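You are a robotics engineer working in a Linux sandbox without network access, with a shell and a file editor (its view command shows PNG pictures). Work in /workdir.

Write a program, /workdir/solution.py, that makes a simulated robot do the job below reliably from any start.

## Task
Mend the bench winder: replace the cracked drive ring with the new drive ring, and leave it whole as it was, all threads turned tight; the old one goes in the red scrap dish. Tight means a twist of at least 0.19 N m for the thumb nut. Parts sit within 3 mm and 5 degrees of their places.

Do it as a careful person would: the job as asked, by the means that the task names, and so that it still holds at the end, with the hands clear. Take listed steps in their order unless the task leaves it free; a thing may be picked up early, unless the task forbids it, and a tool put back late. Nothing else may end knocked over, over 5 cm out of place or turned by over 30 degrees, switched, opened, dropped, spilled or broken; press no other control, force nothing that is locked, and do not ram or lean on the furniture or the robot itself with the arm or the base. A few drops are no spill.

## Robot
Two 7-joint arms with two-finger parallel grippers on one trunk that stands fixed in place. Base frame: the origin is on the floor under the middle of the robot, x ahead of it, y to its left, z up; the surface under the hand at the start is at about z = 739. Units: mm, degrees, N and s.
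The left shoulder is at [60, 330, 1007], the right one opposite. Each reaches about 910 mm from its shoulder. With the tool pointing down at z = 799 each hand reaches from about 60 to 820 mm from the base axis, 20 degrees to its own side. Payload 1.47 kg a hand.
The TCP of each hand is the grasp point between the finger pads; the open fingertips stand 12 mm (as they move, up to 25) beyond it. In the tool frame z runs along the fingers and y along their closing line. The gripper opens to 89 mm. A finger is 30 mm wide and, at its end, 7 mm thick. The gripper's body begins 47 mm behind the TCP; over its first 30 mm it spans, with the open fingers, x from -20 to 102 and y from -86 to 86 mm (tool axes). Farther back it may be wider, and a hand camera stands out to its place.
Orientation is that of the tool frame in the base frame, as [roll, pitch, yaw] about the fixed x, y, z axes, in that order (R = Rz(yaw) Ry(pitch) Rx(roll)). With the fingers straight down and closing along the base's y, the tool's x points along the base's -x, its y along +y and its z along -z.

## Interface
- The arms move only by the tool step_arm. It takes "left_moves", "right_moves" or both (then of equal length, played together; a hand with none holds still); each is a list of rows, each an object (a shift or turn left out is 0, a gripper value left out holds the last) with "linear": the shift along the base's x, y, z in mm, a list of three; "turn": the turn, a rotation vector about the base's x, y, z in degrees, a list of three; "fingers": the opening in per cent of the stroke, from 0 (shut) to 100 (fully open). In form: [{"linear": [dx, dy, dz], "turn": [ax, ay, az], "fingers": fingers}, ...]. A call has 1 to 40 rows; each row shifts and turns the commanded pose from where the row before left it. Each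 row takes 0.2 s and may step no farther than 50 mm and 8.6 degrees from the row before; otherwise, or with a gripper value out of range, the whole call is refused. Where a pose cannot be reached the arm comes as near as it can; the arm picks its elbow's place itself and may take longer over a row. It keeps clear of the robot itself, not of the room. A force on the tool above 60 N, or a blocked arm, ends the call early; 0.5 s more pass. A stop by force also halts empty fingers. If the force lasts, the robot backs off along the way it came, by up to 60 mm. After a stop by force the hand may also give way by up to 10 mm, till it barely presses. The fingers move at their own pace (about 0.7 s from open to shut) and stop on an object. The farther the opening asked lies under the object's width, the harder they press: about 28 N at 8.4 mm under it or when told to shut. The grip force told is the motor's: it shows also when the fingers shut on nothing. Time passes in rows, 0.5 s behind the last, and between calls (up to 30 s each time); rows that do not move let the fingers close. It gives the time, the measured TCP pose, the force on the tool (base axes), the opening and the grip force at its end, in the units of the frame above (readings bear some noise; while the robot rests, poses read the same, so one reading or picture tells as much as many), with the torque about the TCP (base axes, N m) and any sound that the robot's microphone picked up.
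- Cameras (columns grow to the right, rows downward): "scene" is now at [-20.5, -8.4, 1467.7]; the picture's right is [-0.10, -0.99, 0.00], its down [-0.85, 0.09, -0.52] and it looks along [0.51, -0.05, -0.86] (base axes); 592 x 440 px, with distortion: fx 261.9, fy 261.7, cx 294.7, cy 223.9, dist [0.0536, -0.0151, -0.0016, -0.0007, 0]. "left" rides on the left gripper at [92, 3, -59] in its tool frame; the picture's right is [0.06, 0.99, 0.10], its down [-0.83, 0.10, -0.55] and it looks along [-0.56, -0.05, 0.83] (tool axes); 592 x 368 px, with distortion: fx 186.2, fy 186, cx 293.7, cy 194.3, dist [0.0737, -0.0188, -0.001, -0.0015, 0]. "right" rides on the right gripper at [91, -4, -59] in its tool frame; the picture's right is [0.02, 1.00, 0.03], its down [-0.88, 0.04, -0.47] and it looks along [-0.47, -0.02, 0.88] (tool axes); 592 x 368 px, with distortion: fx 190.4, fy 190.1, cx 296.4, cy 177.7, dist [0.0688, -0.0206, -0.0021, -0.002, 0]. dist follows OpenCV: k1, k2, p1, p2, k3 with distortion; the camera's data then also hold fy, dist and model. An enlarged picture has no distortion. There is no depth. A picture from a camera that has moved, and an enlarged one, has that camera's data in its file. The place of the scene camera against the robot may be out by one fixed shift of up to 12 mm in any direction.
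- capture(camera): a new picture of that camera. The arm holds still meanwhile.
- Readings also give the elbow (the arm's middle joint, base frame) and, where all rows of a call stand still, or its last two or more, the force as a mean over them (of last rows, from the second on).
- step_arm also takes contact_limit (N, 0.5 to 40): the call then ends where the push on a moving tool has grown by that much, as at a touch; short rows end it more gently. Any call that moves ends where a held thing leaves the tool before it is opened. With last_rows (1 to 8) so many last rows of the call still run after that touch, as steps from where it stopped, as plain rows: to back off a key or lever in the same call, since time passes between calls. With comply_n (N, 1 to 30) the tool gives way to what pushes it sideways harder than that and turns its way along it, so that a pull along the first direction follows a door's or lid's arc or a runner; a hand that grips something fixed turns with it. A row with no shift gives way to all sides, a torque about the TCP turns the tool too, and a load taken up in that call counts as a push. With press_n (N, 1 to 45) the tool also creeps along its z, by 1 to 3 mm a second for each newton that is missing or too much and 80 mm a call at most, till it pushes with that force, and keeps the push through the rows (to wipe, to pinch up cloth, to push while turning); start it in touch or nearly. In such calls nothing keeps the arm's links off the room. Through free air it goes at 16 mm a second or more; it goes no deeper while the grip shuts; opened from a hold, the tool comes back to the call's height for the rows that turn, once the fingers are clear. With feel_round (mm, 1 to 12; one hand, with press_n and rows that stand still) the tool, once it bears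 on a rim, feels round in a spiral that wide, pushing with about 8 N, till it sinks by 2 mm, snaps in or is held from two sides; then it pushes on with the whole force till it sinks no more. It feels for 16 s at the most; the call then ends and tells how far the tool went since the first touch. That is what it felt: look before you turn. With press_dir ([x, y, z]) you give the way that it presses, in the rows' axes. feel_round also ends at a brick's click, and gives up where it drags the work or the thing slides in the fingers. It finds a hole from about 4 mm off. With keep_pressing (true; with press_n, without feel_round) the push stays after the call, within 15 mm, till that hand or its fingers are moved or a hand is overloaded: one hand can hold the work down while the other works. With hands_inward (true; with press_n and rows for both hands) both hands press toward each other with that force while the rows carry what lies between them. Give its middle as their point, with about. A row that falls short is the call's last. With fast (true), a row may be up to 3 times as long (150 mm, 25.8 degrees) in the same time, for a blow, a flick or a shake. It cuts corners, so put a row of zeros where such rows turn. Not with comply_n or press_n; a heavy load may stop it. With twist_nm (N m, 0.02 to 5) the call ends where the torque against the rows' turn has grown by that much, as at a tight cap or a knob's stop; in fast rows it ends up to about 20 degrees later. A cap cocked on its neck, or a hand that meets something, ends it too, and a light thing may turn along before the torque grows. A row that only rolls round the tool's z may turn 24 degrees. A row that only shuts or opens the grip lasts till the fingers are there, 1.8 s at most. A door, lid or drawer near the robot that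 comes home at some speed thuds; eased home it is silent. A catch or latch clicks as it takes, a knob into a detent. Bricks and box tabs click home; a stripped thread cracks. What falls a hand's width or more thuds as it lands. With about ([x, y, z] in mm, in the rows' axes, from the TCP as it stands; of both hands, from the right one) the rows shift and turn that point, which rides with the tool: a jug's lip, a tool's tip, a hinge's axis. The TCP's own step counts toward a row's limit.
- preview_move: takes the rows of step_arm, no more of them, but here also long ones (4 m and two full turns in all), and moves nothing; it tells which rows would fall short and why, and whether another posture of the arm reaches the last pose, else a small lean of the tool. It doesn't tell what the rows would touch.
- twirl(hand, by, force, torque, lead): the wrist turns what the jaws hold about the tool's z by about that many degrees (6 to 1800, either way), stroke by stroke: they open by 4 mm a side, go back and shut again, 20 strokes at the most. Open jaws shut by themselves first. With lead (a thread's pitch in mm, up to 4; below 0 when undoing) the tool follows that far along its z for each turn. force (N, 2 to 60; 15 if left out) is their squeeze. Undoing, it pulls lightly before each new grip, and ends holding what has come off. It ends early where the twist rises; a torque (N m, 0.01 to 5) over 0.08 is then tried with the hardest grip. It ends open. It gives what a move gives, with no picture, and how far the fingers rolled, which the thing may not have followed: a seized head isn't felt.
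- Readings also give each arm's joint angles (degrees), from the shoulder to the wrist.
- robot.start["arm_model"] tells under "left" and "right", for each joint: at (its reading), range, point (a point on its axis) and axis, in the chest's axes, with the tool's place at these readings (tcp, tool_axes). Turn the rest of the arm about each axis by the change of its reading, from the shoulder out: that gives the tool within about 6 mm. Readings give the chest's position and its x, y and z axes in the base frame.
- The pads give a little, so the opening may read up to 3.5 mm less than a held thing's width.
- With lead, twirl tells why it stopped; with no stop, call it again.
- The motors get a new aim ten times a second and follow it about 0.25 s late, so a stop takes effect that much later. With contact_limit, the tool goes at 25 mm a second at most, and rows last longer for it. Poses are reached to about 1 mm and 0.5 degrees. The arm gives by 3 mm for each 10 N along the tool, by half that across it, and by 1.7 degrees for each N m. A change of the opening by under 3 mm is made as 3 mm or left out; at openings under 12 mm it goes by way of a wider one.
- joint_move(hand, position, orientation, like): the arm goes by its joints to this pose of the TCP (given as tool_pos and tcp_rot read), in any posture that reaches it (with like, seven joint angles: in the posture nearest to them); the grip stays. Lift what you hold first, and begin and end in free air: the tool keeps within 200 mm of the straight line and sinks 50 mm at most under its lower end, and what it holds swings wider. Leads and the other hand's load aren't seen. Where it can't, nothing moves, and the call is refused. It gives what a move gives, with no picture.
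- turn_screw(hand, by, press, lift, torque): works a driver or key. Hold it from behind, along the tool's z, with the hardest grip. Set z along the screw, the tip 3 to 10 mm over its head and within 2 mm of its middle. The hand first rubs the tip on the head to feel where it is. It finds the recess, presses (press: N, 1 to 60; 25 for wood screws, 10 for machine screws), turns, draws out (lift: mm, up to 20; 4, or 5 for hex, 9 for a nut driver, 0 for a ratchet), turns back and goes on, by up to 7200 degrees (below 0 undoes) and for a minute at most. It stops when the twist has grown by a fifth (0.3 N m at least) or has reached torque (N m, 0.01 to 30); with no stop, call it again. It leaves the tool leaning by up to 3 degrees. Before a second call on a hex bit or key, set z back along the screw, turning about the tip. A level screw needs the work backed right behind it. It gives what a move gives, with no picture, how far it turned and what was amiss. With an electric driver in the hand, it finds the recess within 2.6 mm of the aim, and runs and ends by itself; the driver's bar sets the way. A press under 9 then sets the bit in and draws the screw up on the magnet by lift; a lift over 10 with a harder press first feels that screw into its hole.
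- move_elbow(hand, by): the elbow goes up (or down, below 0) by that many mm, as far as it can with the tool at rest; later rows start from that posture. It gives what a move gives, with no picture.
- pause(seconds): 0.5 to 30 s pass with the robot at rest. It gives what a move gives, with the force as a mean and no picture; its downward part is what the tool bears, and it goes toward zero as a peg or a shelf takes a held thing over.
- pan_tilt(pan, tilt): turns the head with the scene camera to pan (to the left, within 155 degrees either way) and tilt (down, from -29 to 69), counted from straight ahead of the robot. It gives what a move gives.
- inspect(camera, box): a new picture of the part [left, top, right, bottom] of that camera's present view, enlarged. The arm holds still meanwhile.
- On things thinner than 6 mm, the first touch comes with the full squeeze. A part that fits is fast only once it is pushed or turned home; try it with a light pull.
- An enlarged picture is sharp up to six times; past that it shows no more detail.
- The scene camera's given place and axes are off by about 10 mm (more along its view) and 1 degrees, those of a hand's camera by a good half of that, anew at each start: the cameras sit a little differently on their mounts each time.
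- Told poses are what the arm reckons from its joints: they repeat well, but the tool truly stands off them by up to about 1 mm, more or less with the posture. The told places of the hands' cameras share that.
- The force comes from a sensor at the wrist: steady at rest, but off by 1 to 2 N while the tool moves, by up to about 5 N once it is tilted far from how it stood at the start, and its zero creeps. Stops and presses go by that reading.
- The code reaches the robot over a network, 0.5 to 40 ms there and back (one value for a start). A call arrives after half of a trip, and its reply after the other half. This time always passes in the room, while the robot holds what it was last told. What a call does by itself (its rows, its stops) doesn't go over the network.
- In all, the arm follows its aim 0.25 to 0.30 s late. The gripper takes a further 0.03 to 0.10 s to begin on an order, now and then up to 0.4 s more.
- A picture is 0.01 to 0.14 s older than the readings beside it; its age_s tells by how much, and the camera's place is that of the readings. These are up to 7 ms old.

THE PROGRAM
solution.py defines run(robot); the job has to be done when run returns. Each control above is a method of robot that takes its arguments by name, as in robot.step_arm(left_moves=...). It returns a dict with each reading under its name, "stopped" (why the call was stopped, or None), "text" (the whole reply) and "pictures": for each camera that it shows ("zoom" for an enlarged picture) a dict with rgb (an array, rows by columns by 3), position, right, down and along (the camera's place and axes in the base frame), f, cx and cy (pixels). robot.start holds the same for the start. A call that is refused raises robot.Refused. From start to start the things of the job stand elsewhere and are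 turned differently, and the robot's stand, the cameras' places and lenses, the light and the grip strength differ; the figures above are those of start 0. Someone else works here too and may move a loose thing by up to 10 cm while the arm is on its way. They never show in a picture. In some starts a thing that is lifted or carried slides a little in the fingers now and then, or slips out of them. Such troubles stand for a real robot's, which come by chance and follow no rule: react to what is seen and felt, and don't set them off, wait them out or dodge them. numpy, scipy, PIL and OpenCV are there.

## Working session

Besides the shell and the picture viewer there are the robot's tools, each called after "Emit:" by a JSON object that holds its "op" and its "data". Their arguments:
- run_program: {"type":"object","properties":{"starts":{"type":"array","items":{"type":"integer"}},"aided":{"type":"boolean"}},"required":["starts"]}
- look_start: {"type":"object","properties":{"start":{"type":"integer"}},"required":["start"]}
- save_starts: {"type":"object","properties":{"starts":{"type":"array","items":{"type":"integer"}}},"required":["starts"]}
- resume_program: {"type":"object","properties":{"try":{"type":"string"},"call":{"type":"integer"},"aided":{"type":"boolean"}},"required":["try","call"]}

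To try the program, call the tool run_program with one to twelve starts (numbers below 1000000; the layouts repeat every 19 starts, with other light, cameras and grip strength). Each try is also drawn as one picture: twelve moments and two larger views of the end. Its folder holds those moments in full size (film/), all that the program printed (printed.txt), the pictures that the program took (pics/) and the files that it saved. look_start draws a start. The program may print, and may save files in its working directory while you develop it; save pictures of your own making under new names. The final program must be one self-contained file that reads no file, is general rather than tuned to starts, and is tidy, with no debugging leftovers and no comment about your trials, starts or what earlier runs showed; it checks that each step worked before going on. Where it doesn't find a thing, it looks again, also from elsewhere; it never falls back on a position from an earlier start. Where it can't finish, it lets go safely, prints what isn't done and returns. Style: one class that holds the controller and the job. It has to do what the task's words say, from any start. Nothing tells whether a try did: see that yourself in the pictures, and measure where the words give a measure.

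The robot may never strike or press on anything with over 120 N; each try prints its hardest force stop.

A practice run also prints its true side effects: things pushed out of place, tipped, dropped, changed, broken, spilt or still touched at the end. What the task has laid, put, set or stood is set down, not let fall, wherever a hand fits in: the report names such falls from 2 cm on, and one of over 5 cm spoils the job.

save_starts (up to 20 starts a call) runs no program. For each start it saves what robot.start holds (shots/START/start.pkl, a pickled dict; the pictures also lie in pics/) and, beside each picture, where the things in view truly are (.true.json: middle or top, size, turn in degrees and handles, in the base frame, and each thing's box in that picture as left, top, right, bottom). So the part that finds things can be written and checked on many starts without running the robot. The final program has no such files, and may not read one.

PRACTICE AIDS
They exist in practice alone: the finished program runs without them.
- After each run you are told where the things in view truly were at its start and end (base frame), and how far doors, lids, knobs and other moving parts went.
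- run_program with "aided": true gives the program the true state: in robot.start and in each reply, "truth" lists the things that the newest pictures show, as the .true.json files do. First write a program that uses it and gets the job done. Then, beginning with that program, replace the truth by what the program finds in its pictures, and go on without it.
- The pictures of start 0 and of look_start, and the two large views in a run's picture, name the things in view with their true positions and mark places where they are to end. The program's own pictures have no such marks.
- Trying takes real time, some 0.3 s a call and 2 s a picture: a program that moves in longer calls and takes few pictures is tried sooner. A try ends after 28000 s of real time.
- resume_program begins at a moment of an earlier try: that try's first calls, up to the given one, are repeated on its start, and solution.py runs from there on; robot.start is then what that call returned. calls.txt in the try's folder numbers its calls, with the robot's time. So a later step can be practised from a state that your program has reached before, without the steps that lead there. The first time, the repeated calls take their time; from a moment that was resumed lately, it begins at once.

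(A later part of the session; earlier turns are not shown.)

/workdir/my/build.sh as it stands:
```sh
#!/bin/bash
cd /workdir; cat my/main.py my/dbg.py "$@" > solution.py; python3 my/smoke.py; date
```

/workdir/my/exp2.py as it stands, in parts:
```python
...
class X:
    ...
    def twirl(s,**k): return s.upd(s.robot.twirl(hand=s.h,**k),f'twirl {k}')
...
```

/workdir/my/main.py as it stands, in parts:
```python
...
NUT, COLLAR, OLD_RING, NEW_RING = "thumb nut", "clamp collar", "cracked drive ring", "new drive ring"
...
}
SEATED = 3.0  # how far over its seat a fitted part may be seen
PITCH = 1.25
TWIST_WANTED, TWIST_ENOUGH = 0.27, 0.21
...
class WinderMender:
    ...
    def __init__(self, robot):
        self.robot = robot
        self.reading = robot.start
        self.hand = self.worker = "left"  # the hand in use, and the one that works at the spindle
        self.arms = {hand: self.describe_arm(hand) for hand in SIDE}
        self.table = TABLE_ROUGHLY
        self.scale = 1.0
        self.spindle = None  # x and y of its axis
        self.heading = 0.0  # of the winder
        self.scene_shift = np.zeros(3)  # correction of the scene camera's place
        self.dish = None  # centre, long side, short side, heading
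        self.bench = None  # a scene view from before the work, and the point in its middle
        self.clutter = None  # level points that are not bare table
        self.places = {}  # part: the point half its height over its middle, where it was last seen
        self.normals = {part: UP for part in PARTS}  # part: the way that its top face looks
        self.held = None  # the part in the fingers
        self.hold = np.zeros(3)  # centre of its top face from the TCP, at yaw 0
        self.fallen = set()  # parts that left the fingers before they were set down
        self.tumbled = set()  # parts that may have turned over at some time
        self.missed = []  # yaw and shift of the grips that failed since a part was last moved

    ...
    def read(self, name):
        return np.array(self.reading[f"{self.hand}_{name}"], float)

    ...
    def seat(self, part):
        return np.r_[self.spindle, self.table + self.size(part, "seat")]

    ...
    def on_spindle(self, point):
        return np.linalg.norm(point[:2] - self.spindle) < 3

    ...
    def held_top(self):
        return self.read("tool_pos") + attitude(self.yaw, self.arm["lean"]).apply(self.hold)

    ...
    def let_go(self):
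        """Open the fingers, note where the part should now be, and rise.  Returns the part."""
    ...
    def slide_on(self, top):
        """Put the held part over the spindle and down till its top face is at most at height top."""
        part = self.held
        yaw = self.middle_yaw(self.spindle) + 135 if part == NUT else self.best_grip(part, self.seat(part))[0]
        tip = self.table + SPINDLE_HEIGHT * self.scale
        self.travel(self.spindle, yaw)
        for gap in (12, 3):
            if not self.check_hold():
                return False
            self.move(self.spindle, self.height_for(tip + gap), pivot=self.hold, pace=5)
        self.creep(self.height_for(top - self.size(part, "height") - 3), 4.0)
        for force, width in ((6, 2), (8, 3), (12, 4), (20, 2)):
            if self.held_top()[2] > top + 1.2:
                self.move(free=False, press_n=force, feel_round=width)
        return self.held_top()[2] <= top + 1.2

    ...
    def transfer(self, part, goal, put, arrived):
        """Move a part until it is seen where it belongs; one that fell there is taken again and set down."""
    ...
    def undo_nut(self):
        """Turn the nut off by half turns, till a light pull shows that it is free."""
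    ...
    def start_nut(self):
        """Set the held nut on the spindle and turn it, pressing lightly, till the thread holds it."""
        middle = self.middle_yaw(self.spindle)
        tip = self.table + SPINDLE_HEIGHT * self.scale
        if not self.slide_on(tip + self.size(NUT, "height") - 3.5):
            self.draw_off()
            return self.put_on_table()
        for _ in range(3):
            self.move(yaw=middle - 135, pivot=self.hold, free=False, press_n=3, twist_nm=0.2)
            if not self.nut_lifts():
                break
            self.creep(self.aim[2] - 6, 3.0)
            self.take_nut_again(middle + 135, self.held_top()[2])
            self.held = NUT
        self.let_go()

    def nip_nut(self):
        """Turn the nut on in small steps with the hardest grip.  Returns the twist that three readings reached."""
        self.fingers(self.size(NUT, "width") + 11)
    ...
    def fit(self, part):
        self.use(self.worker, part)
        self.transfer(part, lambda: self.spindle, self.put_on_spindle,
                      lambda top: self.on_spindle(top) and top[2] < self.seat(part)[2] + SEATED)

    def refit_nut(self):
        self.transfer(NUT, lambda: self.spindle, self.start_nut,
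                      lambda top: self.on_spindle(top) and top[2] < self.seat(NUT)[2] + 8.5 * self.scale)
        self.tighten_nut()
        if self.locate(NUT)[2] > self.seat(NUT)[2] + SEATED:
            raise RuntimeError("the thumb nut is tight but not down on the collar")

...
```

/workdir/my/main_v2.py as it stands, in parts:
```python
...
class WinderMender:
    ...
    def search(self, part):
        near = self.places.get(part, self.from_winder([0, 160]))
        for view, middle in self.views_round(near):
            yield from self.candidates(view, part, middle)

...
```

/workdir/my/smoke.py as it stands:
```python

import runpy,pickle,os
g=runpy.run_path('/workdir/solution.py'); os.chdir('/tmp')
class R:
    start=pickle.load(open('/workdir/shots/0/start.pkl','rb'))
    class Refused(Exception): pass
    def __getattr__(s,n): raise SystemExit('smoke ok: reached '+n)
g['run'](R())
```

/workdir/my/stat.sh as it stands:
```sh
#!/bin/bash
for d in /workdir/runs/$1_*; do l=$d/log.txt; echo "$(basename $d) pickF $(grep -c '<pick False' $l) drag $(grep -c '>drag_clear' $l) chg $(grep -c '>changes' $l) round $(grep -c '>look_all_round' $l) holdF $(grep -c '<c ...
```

```bash
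cd /workdir && for s in 5000 5002 5005; do grep -B8 '<pick False' runs/034_start$s/log.txt | grep 'see_lying' | sed 's/^ *//' | tr '\n' ' '; echo; done; for s in 5004 5007; do echo == $s; grep '<try_winder' runs/034_start$s/log.txt; awk '/>slide_on/{p=1;b=""} p{l=$0; gsub(/^ +/,"",l); if(l !~ /^pic|see_face|best_grip|>check_hold/) b=b "\n" substr(l,1,235)} /<slide_on/{p=0; if(b ~ /feel_round/) print b}' runs/034_start$s/log.txt; done
```

```text
>see_lying new drive ring [361.58 112.84 758.44] 8 <see_lying None TRUE [350.0, 168.0] top 759.1 tilt 0 
>see_lying clamp collar [481.17 174.99 754.03] 8 <see_lying None TRUE [465.0, 265.0] top 753.3 tilt 0 
>see_lying clamp collar [416.35 192.15 759.84] 8 <see_lying None TRUE [424.0, 248.0] top 760.1 tilt 0 
== 5004
    <try_winder True spindle [380.47 88.8 ] table 743.2 scale 1.019 heading -2.2 err [ 2.17 3.27 -4.57 0.2 -0.08 -0.72]

>slide_on 805.4
.#190 t 333.5 l 471.4 340.2 878.2 | -179.8 0.0 -12.0 F -0.6 -0.1 -0.5 Mz 0.01 gap 42.4 24.2 q7 -15
.#191 t 339.2 l 381.4 89.3 878.4 | -180.0 0.3 -179.6 F -0.5 0.2 -0.5 Mz 0.01 gap 42.4 24.0 q7 -146
<check_hold True TRUE [381.0, 89.0] top 866.3 tilt 1 hold [ 0.71 0.05 -12.95] top [382.11 89.35 865.45]
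.#193 t 341.3 l 380.2 89.9 866.1 | 180.0 0.2 179.9 F -0.2 -0.1 -0.9 Mz 0.01 gap 42.4 24.3 q7 -146
<check_hold True TRUE [380.0, 89.0] top 854.3 tilt 0 hold [ 0.93 -0.24 -12.95] top [381.13 89.66 853.15]
.#195 t 342.6 l 380.4 89.6 856.6 | -179.9 -0.2 179.9 F 0.0 -0.2 -0.6 Mz 0.01 gap 42.4 23.6 q7 -146
.#196 t 345.9 l 380.2 89.3 833.8 | -179.9 -0.2 179.9 F 0.1 -0.4 0.2 Mz 0.01 gap 42.4 23.3 q7 -144 contact_limit=4.0 stopped in row 14 (left hand): CONTACT
.#197 t 349.5 l 379.6 89.5 819.6 | -179.8 -0.3 179.8 F -0.5 -0.1 1.3 Mz 0.02 gap 42.0 23.6 q7 -143 press_n=6 feel_round=2 the left tool went since the first touch: [-0.3, 0.0, -14.3] stopped in row 1 (left hand): it sank and bears agai
.#198 t 355.9 l 379.4 88.3 819.7 | 179.8 0.2 -179.8 F 0.1 0.3 0.3 Mz 0.01 gap 42.0 24.1 q7 -141 press_n=8 feel_round=3 the left tool went since the first touch: [-0.5, -1.0, 0.1] stopped in row 1 (left hand): it sank and bears again, o
.#199 t 373.1 l 380.0 89.3 819.6 | -180.0 -0.6 179.4 F -3.8 -5.7 7.3 Mz 0.01 gap 42.0 23.4 q7 -143 press_n=12 feel_round=4 the left tool went since the first touch: [0.4, 1.2, 0.0]
.#200 t 388.1 l 379.5 88.3 819.5 | 179.8 0.0 179.2 F 0.0 -0.2 -0.6 Mz 0.01 gap 42.0 23.3 q7 -142 press_n=20 feel_round=2 the left tool went since the first touch: [-0.5, -0.9, -0.1] stopped in row 1 (left hand): it sank and bears again
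<slide_on True 

>slide_on 836.8
.#232 t 440.8 l 380.7 90.5 877.6 | -180.0 -0.1 97.8 F 0.0 -0.3 -1.0 Mz 0.01 gap 26.8 24.0 q7 112
<check_hold True TRUE [380.0, 89.0] top 864.1 tilt 1 hold [ -0.49 0.05 -12.16] top [380.68 90.99 865.44]
.#234 t 442.9 l 381.2 89.1 863.8 | -180.0 -0.1 97.8 F 0.1 -0.4 -0.8 Mz 0.01 gap 26.8 23.9 q7 113
<check_hold True TRUE [381.0, 88.0] top 850.8 tilt 1 hold [ -0.43 -0.19 -12.16] top [380.95 89.5 851.64]
.#236 t 444.3 l 380.7 88.4 855.1 | -180.0 -0.1 98.3 F -0.3 -0.1 -0.8 Mz 0.0 gap 26.8 24.3 q7 113
.#237 t 445.6 l 380.7 89.1 851.0 | -180.0 -0.2 98.3 F -0.2 -0.3 -0.1 Mz 0.02 gap 26.8 24.4 q7 114 contact_limit=4.0 stopped in row 4 (left hand): CONTACT
.#238 t 461.7 l 380.3 89.5 850.9 | 179.8 0.6 96.7 F 0.8 -0.4 0.4 Mz 0.01 gap 26.8 24.0 q7 112 press_n=6 feel_round=2 the left tool went since the first touch: [-0.5, 0.5, -0.1] stopped in row 1 (left hand): it sank and bears again, or 
.#239 t 472.2 l 381.0 89.7 850.6 | -179.6 0.9 96.7 F 0.2 -0.3 0.1 Mz 0.0 gap 26.8 23.8 q7 112 press_n=8 feel_round=3 the left tool went since the first touch: [0.5, 0.7, -0.1] stopped in row 1 (left hand): it sank and bears again, or i
.#240 t 489.9 l 380.3 89.0 850.2 | 179.9 -1.2 96.7 F -0.3 0.0 0.1 Mz 0.01 gap 26.8 24.8 q7 114 press_n=12 feel_round=4 the left tool went since the first touch: [-0.6, -0.3, -0.3] stopped in row 1 (left hand): it sank and bears again, 
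.#241 t 506.8 l 380.3 90.2 850.4 | 179.9 0.3 97.9 F -0.3 -5.2 8.3 Mz 0.01 gap 26.8 24.2 q7 114 press_n=20 feel_round=2 the left tool went since the first touch: [-0.2, 1.1, -0.1]
<slide_on False 
== 5007
    <try_winder True spindle [426. 44.53] table 740.9 scale 1.071 heading -3.8 err [-6.23 2.25 0.17 0.35 0.3 0.2 ]

>slide_on 806.2
.#176 t 303.1 l 426.0 44.4 878.9 | 179.9 0.0 -180.0 F -0.4 0.1 0.4 Mz 0.0 gap 44.1 23.2 q7 -99
<check_hold True TRUE [425.0, 45.0] top 869.0 tilt 0 hold [-0.72 0.07 -9.68] top [425.28 44.47 869.22]
.#178 t 305.3 l 426.1 44.5 865.0 | 179.9 0.0 -180.0 F -0.3 0.0 0.8 Mz 0.0 gap 44.1 23.8 q7 -98
<check_hold True TRUE [426.0, 45.0] top 855.0 tilt 0 hold [-1.09 -0.18 -9.68] top [425.01 44.32 855.32]
.#180 t 306.6 l 427.2 44.6 856.0 | 179.9 0.0 -180.0 F -0.5 0.0 0.4 Mz 0.01 gap 44.1 23.4 q7 -98
.#181 t 309.9 l 427.3 44.4 834.0 | 179.9 0.0 -180.0 F -0.4 0.5 0.7 Mz 0.01 gap 44.1 23.5 q7 -97 contact_limit=4.0 stopped in row 14 (left hand): CONTACT
.#182 t 315.7 l 426.6 44.4 816.8 | -179.9 0.1 179.9 F -0.1 0.4 1.2 Mz 0.0 gap 44.1 23.1 q7 -97 press_n=6 feel_round=2 the left tool went since the first touch: [-0.8, 0.0, -17.1] stopped in row 1 (left hand): it sank and bears again, o
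<slide_on True 

>slide_on 818.0
.#195 t 336.4 l 425.5 44.8 879.6 | -179.7 0.4 -179.8 F 0.0 0.0 0.1 Mz 0.01 gap 29.6 24.1 q7 -99
<check_hold True TRUE [425.0, 45.0] top 865.6 tilt 1 hold [ -1.14 -0.42 -12.81] top [424.36 44.38 866.79]
.#197 t 338.6 l 426.5 44.9 866.7 | 179.8 -0.2 -179.8 F 0.1 0.5 0.1 Mz 0.01 gap 29.6 24.6 q7 -99
<check_hold True TRUE [426.0, 45.0] top 851.9 tilt 0 hold [ -1.95 -0.56 -12.81] top [424.55 44.34 853.89]
.#199 t 339.9 l 428.0 45.1 857.6 | 179.8 -0.2 -179.8 F -0.4 0.1 0.1 Mz 0.0 gap 29.6 24.2 q7 -99
.#200 t 343.1 l 427.2 45.1 834.9 | 179.8 -0.2 -179.8 F -1.2 0.3 -0.1 Mz 0.0 gap 29.6 24.3 q7 -98 contact_limit=4.0 stopped in row 13 (left hand): CONTACT
.#201 t 349.9 l 425.9 45.4 832.6 | -179.7 0.5 -179.9 F -0.2 0.2 1.1 Mz 0.01 gap 29.6 24.6 q7 -97 press_n=6 feel_round=2 the left tool went since the first touch: [-1.2, 0.6, 0.0] stopped in row 1 (left hand): it sank and bears again, o
.#202 t 356.3 l 425.8 45.2 832.5 | -179.5 0.5 -179.7 F 0.1 -0.2 1.4 Mz 0.02 gap 29.6 24.6 q7 -97 press_n=8 feel_round=3 the left tool went since the first touch: [-0.6, 0.4, 0.0] stopped in row 1 (left hand): it sank and bears again, o
.#203 t 373.4 l 427.1 44.9 831.7 | 179.9 -0.9 -178.3 F 1.9 -0.5 5.8 Mz 0.02 gap 29.6 24.4 q7 -98 press_n=12 feel_round=4 the left tool went since the first touch: [1.1, 0.1, -0.5]
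<slide_on True 
```

```bash
cd /workdir && cat > my/t_slide.py <<'E'
import glob,re,sys,numpy as np
out={}
for f in sorted(sum([glob.glob(f'/workdir/runs/{r}_*/log.txt') for r in sys.argv[1:]],[])):
    t=open(f).read(); m=re.search(r'table ([\d.]+) scale ([\d.]+)',t)
    if not m: continue
    table,scale=map(float,m.groups())
    for b in re.findall(r'>slide_on.*?<slide_on \w+',t,re.S):
        if b.count('>slide_on')>1: b=b[b.rindex('>slide_on'):]
        top=float(b.split()[1]); h=(top-table)/scale; part='nut' if h>85 else 'collar' if h>66 else 'ring'
        c=re.findall(r'TRUE \[.*?\] top ([\d.]+) tilt \S+ hold \[(.*?)\] top \[(.*?)\]',b)
        z=re.findall(r'\.#\d+ t \S+ \w \S+ \S+ (\S+) .*(?:contact_limit|feel_round)',b)
        if not c or not z: continue
        true,hold,est=float(c[-1][0]),float(c[-1][1].split()[2]),float(c[-1][2].split()[2])
        out.setdefault(part,[]).append((float(z[0])+hold-top,float(z[-1])+hold-top,est-true,len(z)-1))
for p,a in out.items():
    a=np.array(a); print(p,len(a))
    print('  first',np.round(np.sort(a[:,0])[-14:],1).tolist())
    for k,n in ((1,'last'),(2,'est-true')): print(' ',n,np.round(np.percentile(a[:,k],[0,5,25,50,75,95,100]),1).tolist())
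    print('  true last',np.round(np.percentile(a[:,1]-a[:,2],[0,5,25,50,75,95,100]),1).tolist(),'feels',np.bincount(a[:,3].astype(int)))
E
python3 my/t_slide.py 021 025 026 027 033 034; awk '/>start_nut/{n++} n==2' runs/034_start5004/log.txt | sed 's/^ *//' | grep -v '^pic\|see_face\|>check' | cut -c1-170 | sed -n 7,16p
```

```text
ring 36
  first [15.2, 15.2, 15.3, 15.4, 16.5, 16.5, 18.1, 26.4, 29.9, 33.2, 34.0, 34.3, 34.9, 35.9]
  last [-1.2, -0.7, -0.3, -0.1, 0.1, 0.6, 1.1]
  est-true [-1.9, -1.3, -0.9, -0.5, 0.0, 0.6, 0.8]
  true last [-0.7, -0.4, 0.1, 0.3, 0.7, 0.9, 2.3] feels [19 13  3  0  1]
collar 36
  first [-0.1, -0.1, -0.1, 0.0, 0.0, 0.1, 0.2, 0.3, 0.3, 0.3, 0.4, 0.4, 4.1, 10.6]
  last [-1.1, -0.8, -0.3, -0.1, 0.0, 0.4, 0.9]
  est-true [-1.7, -1.3, -0.6, -0.4, -0.0, 0.8, 2.0]
  true last [-1.1, -0.6, -0.1, 0.1, 0.4, 0.8, 1.4] feels [34  1  0  1]
nut 37
  first [0.5, 0.5, 0.6, 0.6, 0.6, 0.7, 0.8, 0.9, 1.1, 1.1, 1.5, 1.7, 2.0, 2.8]
  last [-1.9, -1.7, -1.1, -0.1, 0.5, 1.1, 1.4]
  est-true [-1.4, -1.1, -0.7, -0.4, 0.2, 0.8, 0.9]
  true last [-2.4, -1.2, -0.7, 0.0, 0.8, 1.3, 1.4] feels [33  3  0  0  1]
.#267 t 551.8 l 380.4 90.8 857.7 | -180.0 0.2 98.3 F -0.2 0.0 -0.6 Mz 0.01 gap 26.8 25.2 q7 118
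.#268 t 553.4 l 380.5 89.3 851.6 | 179.9 0.2 98.1 F 0.7 -3.3 -0.4 Mz 0.02 gap 27.2 24.8 q7 118 contact_limit=4.0 stopped in row 5 (left hand): CONTACT
<slide_on True 
.#269 t 560.8 l 380.3 89.1 850.2 | -179.9 0.0 -172.2 F 1.6 -0.8 4.2 Mz 0.02 gap 27.2 25.1 q7 -138 press_n=3 twist_nm=0.200
>nut_lifts
.#270 t 561.9 l 380.3 89.1 850.2 | -180.0 0.0 -172.1 F 1.7 -2.8 -0.4 Mz 0.01 gap 27.2 24.7 q7 -138 contact_limit=5.0 stopped in row 3 (left hand): CONTACT
.#271 t 562.7 l 380.3 89.1 850.2 | -179.9 0.0 -172.1 F 1.4 -2.6 -0.1 Mz 0.0 gap 27.2 24.5 q7 -138
<nut_lifts False 
>let_go
.#272 t 563.6 l 379.2 89.7 850.3 | -179.9 0.0 -172.1 F 0.0 0.1 0.2 Mz 0.01 gap 38.0 0.1 q7 -138
```

```bash
cd /workdir && python3 - <<'E'
p='my/main.py'
s=open(p).read()
for old,new in [
("""            if self.held_top()[2] > top + 1.2:
""","""            if self.held_top()[2] > top + FELT_SEATED:
"""),
("return self.held_top()[2] <= top + 1.2","return self.held_top()[2] <= top + FELT_SEATED"),
("SEATED = 3.0  # how far over its seat a fitted part may be seen\n","FELT_SEATED, SEEN_SEATED = 2.2, 3.0  # how far over its seat a fitted part may seem, by touch and by eye\n"),
("[2] + SEATED)","[2] + SEEN_SEATED)"),("[2] + SEATED:","[2] + SEEN_SEATED:"),
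("""            self.held = NUT
        self.let_go()
""","""            self.held = NUT
        else:
            self.fallen.add(NUT)
        self.let_go()
"""),
("""        self.transfer(NUT, lambda: self.spindle, self.start_nut,
                      lambda top: self.on_spindle(top) and top[2] < self.seat(NUT)[2] + 8.5 * self.scale)
""","""        self.transfer(NUT, lambda: self.spindle, self.start_nut, self.on_spindle)
"""),
("# parts that left the fingers before they were set down","# parts that left the fingers before they were set down or threaded on"),
]:
    assert s.count(old)==1,old
    s=s.replace(old,new)
s=s.replace('self.fallen','self.unsettled')
open(p,'w').write(s)
print(max(map(len,s.splitlines())))
E
sed -i 's/\.fallen/.unsettled/g' my/expS.py; my/build.sh
python3 - <<'E'
import glob,re,numpy as np
rows=[]
for f in sorted(sum([glob.glob(f'/workdir/runs/{r}_*/log.txt') for r in ('027','033','034')],[])):
    t=open(f).read()
    u=re.search(r'>undo_nut.*?>draw_off',t,re.S).group(0); g=t[t.index('>tighten_nut'):]
    miss=[float(x) for x in re.findall(r'<fit_camera \(\[.*?\],[\d.]+,\[(.*?)\]',t[:t.index('<try_winder')])[-1].split()]
    rows.append((u.count('>take_nut_again'),u.count('>nut_lifts'),g.count('>take_nut_again'),len(miss),max(miss),t.count('<see_dish False'),t.count('<looks_like'),float(t.split()[-1])))
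a=np.array(rows)
for k,n in enumerate('undo lifts tighten sights maxmiss dishF looks cpu'.split()): print(n,np.percentile(a[:,k],[0,10,50,90,100]).round(2).tolist())
E
```

```text
119
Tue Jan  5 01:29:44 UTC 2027
undo [10.0, 10.7, 12.0, 14.0, 15.0]
lifts [3.0, 3.0, 5.5, 7.3, 9.0]
tighten [10.0, 10.0, 12.0, 14.0, 15.0]
sights [8.0, 8.0, 8.0, 8.0, 8.0]
maxmiss [0.11, 0.12, 0.2, 0.3, 0.43]
dishF [0.0, 0.0, 0.0, 0.0, 0.0]
looks [0.0, 0.0, 0.0, 0.0, 0.0]
cpu [7.3, 7.46, 8.76, 10.78, 21.39]smoke ok: reached step_arm
```

Emit:
{"op": "run_program", "data": {"starts": [5004,5012,5013,5014,5015,5016,5017,5018], "aided": true}}

```text
start 5004: the program ran to its end; ended at 594 s after 334 calls; force stops 0; side effects: none; picture: runs/035_start5004/film.png
truly, at the start (base frame, mm): new drive ring middle [471.0, 340.0, 750.0], turned 128.0 degrees; clamp collar middle [380.0, 88.0, 811.0], turned -92.0 degrees; thumb nut middle [380.0, 88.0, 823.0], turned -92.0 degrees; cracked drive ring middle [380.0, 88.0, 799.0], turned -92.0 degrees; red scrap dish top [333.0, -138.0, 748.0], turned -89.0 degrees; leaflet middle [594.0, -22.0, 869.0], turned -94.0 degrees; scrap dish middle [333.0, -138.0, 759.0], turned -89.0 degrees; ceiling light switch middle [808.0, 486.0, 1157.0], turned to 25.0 degrees (shut -25.0, open 25.0); bust section middle [327.0, -313.0, 763.0], turned -96.0 degrees; waist section middle [436.0, -325.0, 766.0], turned -96.0 degrees
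truly, at the end (base frame, mm): new drive ring middle [380.0, 89.0, 799.0], turned 148.0 degrees; clamp collar middle [380.0, 89.0, 811.0], turned -93.0 degrees; thumb nut middle [380.0, 88.0, 823.0], turned 82.0 degrees; cracked drive ring middle [334.0, -139.0, 755.0], turned -93.0 degrees; red scrap dish top [334.0, -138.0, 748.0], turned -89.0 degrees; hip section middle [278.0, -429.0, 765.0], turned -78.0 degrees; shoulder section middle [428.0, -500.0, 773.0], turned -88.0 degrees; cast iron foot middle [449.0, -678.0, 761.0], turned -116.0 degrees; bust section middle [327.0, -313.0, 763.0], turned -96.0 degrees; waist section middle [436.0, -325.0, 766.0], turned -96.0 degrees
truly, parts that move: ceiling light switch turns from -25 (shut) to 25 (open) degrees: 25 at the start, 25 to 25 on the way, 25 at the end
Looking again: the thumb nut slipped out of the fingers.
The thumb nut took a twist of 0.31 N m.
The winder is mended.

start 5012: the program ran to its end; ended at 659 s after 426 calls; force stops 0; side effects: none; picture: runs/035_start5012/film.png
truly, at the start (base frame, mm): new drive ring middle [720.0, 201.0, 741.0], turned -160.0 degrees; clamp collar middle [695.0, 53.0, 796.0], turned -87.0 degrees; thumb nut middle [695.0, 53.0, 807.0], turned -87.0 degrees; cracked drive ring middle [695.0, 53.0, 785.0], turned -87.0 degrees; red scrap dish top [669.0, -214.0, 739.0], turned -92.0 degrees
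truly, at the end (base frame, mm): new drive ring middle [695.0, 54.0, 785.0], turned 179.0 degrees; clamp collar middle [695.0, 54.0, 796.0], turned -94.0 degrees; thumb nut middle [695.0, 53.0, 807.0], turned 124.0 degrees; cracked drive ring middle [670.0, -214.0, 745.0], turned -103.0 degrees; red scrap dish top [669.0, -214.0, 739.0], turned -92.0 degrees
The thumb nut took a twist of 0.26 N m.
The winder is mended.

start 5013: the program ran to its end; ended at 534 s after 314 calls; force stops 0; side effects: none; picture: runs/035_start5013/film.png
truly, at the start (base frame, mm): new drive ring middle [476.0, 145.0, 750.0], turned -92.0 degrees; clamp collar middle [425.0, 3.0, 808.0], turned -91.0 degrees; thumb nut middle [425.0, 3.0, 819.0], turned -91.0 degrees; cracked drive ring middle [425.0, 3.0, 796.0], turned -91.0 degrees; red scrap dish top [357.0, -245.0, 748.0], turned -110.0 degrees; scrap dish middle [357.0, -245.0, 758.0], turned -110.0 degrees; leaflet middle [679.0, -132.0, 886.0], turned -93.0 degrees; waist section middle [493.0, -408.0, 767.0], turned -117.0 degrees; bust section middle [403.0, -418.0, 762.0], turned -100.0 degrees
truly, at the end (base frame, mm): new drive ring middle [425.0, 2.0, 796.0], turned -92.0 degrees; clamp collar middle [425.0, 3.0, 808.0], turned -92.0 degrees; thumb nut middle [425.0, 3.0, 819.0], turned 148.0 degrees; cracked drive ring middle [359.0, -247.0, 755.0], turned -91.0 degrees; red scrap dish top [357.0, -245.0, 748.0], turned -110.0 degrees; hip section middle [351.0, -598.0, 767.0], turned -104.0 degrees; bust section middle [403.0, -418.0, 762.0], turned -100.0 degrees; shoulder section middle [493.0, -538.0, 771.0], turned -81.0 degrees; cast iron foot middle [485.0, -704.0, 759.0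], turned -138.0 degrees; waist section middle [493.0, -408.0, 767.0], turned -117.0 degrees
The thumb nut took a twist of 0.30 N m.
The winder is mended.

start 5014: the program ran to its end; ended at 466 s after 278 calls; force stops 0; side effects: none; picture: runs/035_start5014/film.png
truly, at the start (base frame, mm): new drive ring middle [323.0, 93.0, 748.0], turned 37.0 degrees; clamp collar middle [376.0, -13.0, 809.0], turned -93.0 degrees; thumb nut middle [376.0, -13.0, 821.0], turned -93.0 degrees; cracked drive ring middle [376.0, -13.0, 797.0], turned -93.0 degrees; red scrap dish top [341.0, -250.0, 746.0], turned -78.0 degrees; leaflet middle [574.0, -141.0, 882.0], turned -95.0 degrees; scrap dish middle [341.0, -250.0, 757.0], turned -78.0 degrees; waist section middle [410.0, -416.0, 765.0], turned -62.0 degrees; bust section middle [288.0, -385.0, 761.0], turned -105.0 degrees; hip section middle [347.0, -532.0, 765.0], turned -116.0 degrees; shoulder section middle [490.0, -523.0, 769.0], turned -123.0 degrees
truly, at the end (base frame, mm): new drive ring middle [376.0, -13.0, 797.0], turned 53.0 degrees; clamp collar middle [376.0, -13.0, 809.0], turned -93.0 degrees; thumb nut middle [376.0, -13.0, 821.0], turned 151.0 degrees; cracked drive ring middle [343.0, -250.0, 753.0], turned -81.0 degrees; red scrap dish top [341.0, -250.0, 746.0], turned -78.0 degrees; hip section middle [347.0, -532.0, 765.0], turned -116.0 degrees; bust section middle [288.0, -385.0, 761.0], turned -105.0 degrees; cast iron foot middle [363.0, -736.0, 757.0], turned -112.0 degrees; waist section middle [410.0, -416.0, 765.0], turned -62.0 degrees; shoulder section middle [490.0, -523.0, 769.0], turned -123.0 degrees
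The thumb nut took a twist of 0.35 N m.
The winder is mended.

start 5015: the program ran to its end; ended at 619 s after 356 calls; force stops 0; side effects: none; picture: runs/035_start5015/film.png
truly, at the start (base frame, mm): new drive ring middle [455.0, 44.0, 755.0], turned 152.0 degrees; clamp collar middle [441.0, -69.0, 817.0], turned -97.0 degrees; thumb nut middle [441.0, -69.0, 829.0], turned -97.0 degrees; cracked drive ring middle [441.0, -69.0, 805.0], turned -97.0 degrees; red scrap dish top [374.0, -321.0, 752.0], turned -84.0 degrees; scrap dish middle [374.0, -321.0, 762.0], turned -84.0 degrees; leaflet middle [634.0, -92.0, 888.0], turned -97.0 degrees; bust section middle [314.0, -456.0, 768.0], turned -39.0 degrees; waist section middle [429.0, -485.0, 769.0], turned -145.0 degrees
truly, at the end (base frame, mm): new drive ring middle [440.0, -69.0, 805.0], turned 57.0 degrees; clamp collar middle [440.0, -69.0, 817.0], turned -97.0 degrees; thumb nut middle [441.0, -69.0, 829.0], turned 164.0 degrees; cracked drive ring middle [374.0, -321.0, 759.0], turned -121.0 degrees; red scrap dish top [374.0, -321.0, 752.0], turned -84.0 degrees; hip section middle [300.0, -630.0, 772.0], turned -122.0 degrees; bust section middle [314.0, -456.0, 768.0], turned -39.0 degrees; shoulder section middle [424.0, -613.0, 777.0], turned -82.0 degrees; waist section middle [429.0, -485.0, 769.0], turned -145.0 degrees; cast iron foot middle [412.0, -746.0, 766.0], turned -107.0 degrees; scrap dish middle [374.0, -321.0, 762.0], turned -84.0 degrees
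Looking again: the new drive ring slipped out of the fingers.
The thumb nut took a twist of 0.29 N m.
The winder is mended.

start 5016: the program ran to its end; ended at 511 s after 298 calls; force stops 0; side effects: none; picture: runs/035_start5016/film.png
truly, at the start (base frame, mm): new drive ring middle [389.0, 197.0, 746.0], turned 134.0 degrees; clamp collar middle [466.0, 86.0, 808.0], turned -88.0 degrees; thumb nut middle [466.0, 86.0, 820.0], turned -88.0 degrees; cracked drive ring middle [466.0, 86.0, 795.0], turned -88.0 degrees; red scrap dish top [430.0, -136.0, 743.0], turned -105.0 degrees; scrap dish middle [430.0, -136.0, 754.0], turned -105.0 degrees; bust section middle [440.0, -330.0, 757.0], turned -127.0 degrees; waist section middle [551.0, -349.0, 760.0], turned -151.0 degrees; leaflet middle [714.0, 138.0, 867.0], turned -80.0 degrees; shoulder section middle [605.0, -438.0, 766.0], turned -109.0 degrees
truly, at the end (base frame, mm): new drive ring middle [466.0, 86.0, 796.0], turned 130.0 degrees; clamp collar middle [465.0, 86.0, 808.0], turned -88.0 degrees; thumb nut middle [466.0, 86.0, 820.0], turned 24.0 degrees; cracked drive ring middle [433.0, -137.0, 750.0], turned -88.0 degrees; red scrap dish top [430.0, -136.0, 743.0], turned -105.0 degrees; hip section middle [414.0, -496.0, 763.0], turned -35.0 degrees
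The thumb nut took a twist of 0.29 N m.
The winder is mended.

start 5017: the program ran to its end; ended at 517 s after 293 calls; force stops 0; side effects: none; picture: runs/035_start5017/film.png
truly, at the start (base frame, mm): new drive ring middle [499.0, 251.0, 744.0], turned 43.0 degrees; clamp collar middle [503.0, 124.0, 803.0], turned -91.0 degrees; thumb nut middle [503.0, 124.0, 814.0], turned -91.0 degrees; cracked drive ring middle [503.0, 124.0, 791.0], turned -91.0 degrees; red scrap dish top [454.0, -91.0, 742.0], turned -100.0 degrees; scrap dish middle [454.0, -91.0, 753.0], turned -100.0 degrees; leaflet middle [722.0, 87.0, 881.0], turned -84.0 degrees; bust section middle [508.0, -304.0, 757.0], turned -105.0 degrees
truly, at the end (base frame, mm): new drive ring middle [503.0, 124.0, 791.0], turned 70.0 degrees; clamp collar middle [503.0, 124.0, 803.0], turned -92.0 degrees; thumb nut middle [503.0, 124.0, 814.0], turned 35.0 degrees; cracked drive ring middle [456.0, -92.0, 748.0], turned -91.0 degrees; red scrap dish top [454.0, -91.0, 742.0], turned -100.0 degrees; hip section middle [400.0, -403.0, 762.0], turned -54.0 degrees; cast iron foot middle [499.0, -569.0, 753.0], turned -96.0 degrees
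The thumb nut took a twist of 0.29 N m.
The winder is mended.

start 5018: the program ran to its end; ended at 811 s after 530 calls; force stops 0; side effects: none; picture: runs/035_start5018/film.png
truly, at the start (base frame, mm): new drive ring middle [606.0, 169.0, 755.0], turned -79.0 degrees; clamp collar middle [695.0, 62.0, 811.0], turned -93.0 degrees; thumb nut middle [695.0, 62.0, 822.0], turned -93.0 degrees; cracked drive ring middle [695.0, 62.0, 800.0], turned -93.0 degrees; red scrap dish top [642.0, -167.0, 753.0], turned -93.0 degrees
truly, at the end (base frame, mm): new drive ring middle [695.0, 61.0, 800.0], turned -87.0 degrees; clamp collar middle [695.0, 62.0, 811.0], turned -62.0 degrees; thumb nut middle [695.0, 62.0, 822.0], turned 154.0 degrees; cracked drive ring middle [644.0, -166.0, 760.0], turned -108.0 degrees; red scrap dish top [643.0, -167.0, 753.0], turned -93.0 degrees; hip section middle [546.0, -500.0, 772.0], turned -76.0 degrees
Looking again: the cracked drive ring slipped out of the fingers.
Looking again: the thumb nut slipped out of the fingers.
The thumb nut took a twist of 0.22 N m.
The winder is mended.
```

```bash
cd /workdir && my/stat.sh 035; python3 my/t_slide.py 035
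```

```text
035_start5004 pickF 0 drag 0 chg 0 round 0 holdF 0 setF 0 slideF 0 feel 1 reach 0 spinN 0 nips 1 calF 0
035_start5012 pickF 0 drag 0 chg 0 round 0 holdF 0 setF 0 slideF 0 feel 1 reach 0 spinN 0 nips 2 calF 0
035_start5013 pickF 0 drag 0 chg 0 round 0 holdF 0 setF 0 slideF 0 feel 0 reach 0 spinN 0 nips 1 calF 0
035_start5014 pickF 0 drag 0 chg 0 round 0 holdF 0 setF 0 slideF 0 feel 0 reach 0 spinN 0 nips 1 calF 0
035_start5015 pickF 1 drag 0 chg 0 round 0 holdF 0 setF 0 slideF 0 feel 0 reach 0 spinN 0 nips 1 calF 0
035_start5016 pickF 0 drag 0 chg 0 round 0 holdF 0 setF 0 slideF 0 feel 0 reach 0 spinN 0 nips 1 calF 0
035_start5017 pickF 1 drag 0 chg 0 round 0 holdF 0 setF 0 slideF 0 feel 0 reach 0 spinN 0 nips 1 calF 0
035_start5018 pickF 1 drag 0 chg 0 round 0 holdF 0 setF 0 slideF 0 feel 1 reach 0 spinN 0 nips 3 calF 0
ring 8
  first [-0.5, -0.5, -0.3, -0.3, -0.2, -0.1, -0.1, 31.2]
  last [-0.5, -0.5, -0.4, -0.2, -0.2, -0.1, -0.1]
  est-true [-1.0, -0.9, -0.5, -0.2, -0.0, 0.2, 0.3]
  true last [-0.5, -0.4, -0.2, -0.1, 0.3, 0.5, 0.5] feels [7 1]
collar 8
  first [-0.7, -0.6, -0.5, -0.3, -0.2, -0.1, 0.1, 20.2]
  last [-0.7, -0.6, -0.5, -0.3, -0.1, 0.4, 0.5]
  est-true [-0.9, -0.7, -0.2, -0.1, -0.1, 0.6, 0.9]
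  true last [-0.4, -0.4, -0.3, -0.2, 0.0, 0.2, 0.2] feels [7 1]
nut 8
  first [-1.6, -1.3, -1.2, -0.9, -0.1, -0.0, 1.0, 3.6]
  last [-1.6, -1.5, -1.3, -0.5, 0.2, 1.0, 1.0]
  est-true [-0.3, -0.3, -0.2, -0.2, -0.0, 0.8, 1.2]
  true last [-1.4, -1.3, -1.0, -0.5, 0.0, 0.7, 1.0] feels [7 1]
```

```bash
cd /workdir && cat > my/t_nip.py <<'E'
import re,sys
for r in sys.argv[1:]:
    t=open(f'/workdir/runs/{r}/log.txt').read(); print(r,re.search(r'table \S+ scale \S+',t).group(0))
    for b in re.findall(r'>nip_nut.*?<nip_nut \S+',t,re.S):
        L=re.findall(r'\.#(\d+) t \S+ \w \S+ \S+ (\S+) .*? F (\S+ \S+ \S+) Mz (\S+) gap (\S+) (\S+)',b)
        print(' ',L[4],' '.join('%d'%round(100*float(l[3])) for l in L))
E
python3 my/t_nip.py 035_start5018 035_start5012 035_start5014
```

```text
035_start5018 table 748.8 scale 0.941
  ('387', '844.2', '-0.5 0.0 0.5', '-0.06', '24.8', '24.9') 0 0 1 0 -6 -4 15 19 16 24 24 22 17 22 15 19 13 12 16 20 25 24 28 21 22 22 18 18 14 11 13 13 14 19 26 23 19 18 16 16 12 15 1
  ('435', '844.3', '-1.6 -0.6 0.3', '0.01', '25.2', '24.5') 1 1 1 1 1 -9 16 15 10 16 18 16 25 19 23 19 16 14 12 14 15 22 22 23 21 21 20 22 15 19 14 10 12 16 16 22 28 22 21 19 17 16 1
  ('483', '844.2', '-0.8 0.0 0.8', '-0.02', '25.2', '25.3') 1 1 1 2 -2 -4 19 19 15 11 14 16 16 19 23 19 23 21 20 13 17 16 20 23 23 26 22 22 22 19 18 17 13 10 12 17 18 21 21 21 20 17 0
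035_start5012 table 734.8 scale 0.933
  ('331', '830.0', '0.7 -0.3 0.3', '0.07', '25.1', '24.4') 0 0 1 1 7 -5 17 14 16 14 17 15 21 26 26 24 24 24 15 20 17 15 10 12 15 15 17 21 19 22 20 18 15 15 13 16 20 25 27 27 24 21 0
  ('379', '829.9', '1.5 0.0 0.0', '0.06', '24.8', '25.3') 1 0 1 1 6 6 15 20 21 19 15 15 14 19 24 26 29 24 24 21 18 18 15 13 12 11 12 15 21 27 21 7 17 15 15 15 15 18 22 26 26 28 0
035_start5014 table 741.5 scale 1.014
  ('264', '842.9', '-0.4 0.0 0.4', '0.1', '27.2', '24.9') 0 1 0 0 10 7 35 36 41 0
```

```bash
cd /workdir && cat > solution.py <<'E'
import numpy as np
def run(robot):
    def go(rows, **k): return robot.step_arm(left_moves=rows, **k)
    def nut(): return [t.get('turn', t.get('yaw')) for t in robot.capture(camera='left')['truth'] if t['name'] == 'thumb nut']
    skip = ('time_s', 'left_', 'right_', 'chest', 'head pan', 'left joints allow', 'right joints allow')
    print('start', robot.start['left_finger_gap'], nut())
    go([{'fingers': 0}]); out = []
    for k in range(16):
        r = go([{'turn': [0, 0, 1.5]}]); out.append((round(r['left_moment'][2], 2), *nut()))
    print('undo', out)
    for t in (0.25, 0.3, 0.36):
        go([{'fingers': 41}]); go([{'fingers': 0}])
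        r = go([{'turn': [0, 0, -3]}] * 14, twist_nm=t); print(t, bool(r['stopped']), r['left_moment'][2], nut())
        go([{'fingers': 41}]); go([{'turn': [0, 0, 14]}] * 3)
    r = robot.twirl(hand='left', by=60, force=60, torque=0.36, lead=1.25)
    print([l[:250] for l in r['text'].split('\n') if not l.startswith(skip)], nut())
    go([{'fingers': 45}]); go([{'linear': [0, 0, 30]}])
E
grep -A45 '>nip_nut' runs/035_start5018/log.txt | grep -o '#[0-9]*' | tail -1; grep -B2 '<nip_nut' runs/035_start5018/log.txt | cut -c1-130 | tail -3
```

```text
#521
      .#520 t 796.2 l 696.0 62.6 843.9 | 180.0 0.1 -139.5 F 0.5 -0.6 0.2 Mz 0.17 gap 25.2 24.2 q7 -108
      .#521 t 797.1 l 696.0 62.6 843.9 | -180.0 0.1 -140.0 F -0.2 -0.3 0.2 Mz 0.0 gap 35.9 0.1 q7 -109
    <nip_nut 0.220 
```

Emit:
{"op": "resume_program", "data": {"try": "035_start5018", "call": 521, "aided": true}}

```text
start 5018: the program ran to its end; ended at 844 s after 56 calls; force stops 0; side effects: none; picture: runs/036_start5018/film.png
truly, at the start (base frame, mm): new drive ring middle [606.0, 169.0, 755.0], turned -79.0 degrees; clamp collar middle [695.0, 62.0, 811.0], turned -93.0 degrees; thumb nut middle [695.0, 62.0, 822.0], turned -93.0 degrees; cracked drive ring middle [695.0, 62.0, 800.0], turned -93.0 degrees; red scrap dish top [642.0, -167.0, 753.0], turned -93.0 degrees
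truly, at the end (base frame, mm): new drive ring middle [695.0, 61.0, 800.0], turned -87.0 degrees; clamp collar middle [695.0, 62.0, 811.0], turned -61.0 degrees; thumb nut middle [695.0, 62.0, 822.0], turned 154.0 degrees; cracked drive ring middle [644.0, -166.0, 760.0], turned -108.0 degrees; red scrap dish top [643.0, -167.0, 753.0], turned -93.0 degrees; leaflet middle [909.0, 43.0, 879.0], turned -78.0 degrees; scrap dish middle [643.0, -167.0, 764.0], turned -93.0 degrees; bust section middle [605.0, -341.0, 768.0], turned -34.0 degrees; hip section middle [546.0, -500.0, 772.0], turned -76.0 degrees
start 35.9 [154.0]
undo [(-0.2, 154.0), (-0.18, 154.0), (-0.17, 154.0), (-0.11, 154.0), (-0.16, 155.0), (-0.15, 155.0), (-0.16, 155.0), (-0.19, 155.0), (-0.18, 155.0), (-0.26, 155.0), (-0.28, 156.0), (-0.26, 156.0), (-0.21, 156.0), (-0.28, 156.0), (-0.23, 157.0), (-0.22, 157.0)]
0.25 True -0.14 [157.0]
0.3 False 0.22 [156.0]
0.36 False 0.13 [155.0]
['fingers rolled: 60.0', 'strokes: 1'] [154.0]
```

```bash
cd /workdir && cp my/main.py my/main_v5.py && cp my/main.py solution.py && python3 -c "import solution; print('ok')" && grep -c "truth\|pickle\|imwrite" solution.py; tail -4 solution.py
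```

```text
ok
0


def run(robot):
    WinderMender(robot).run()
```

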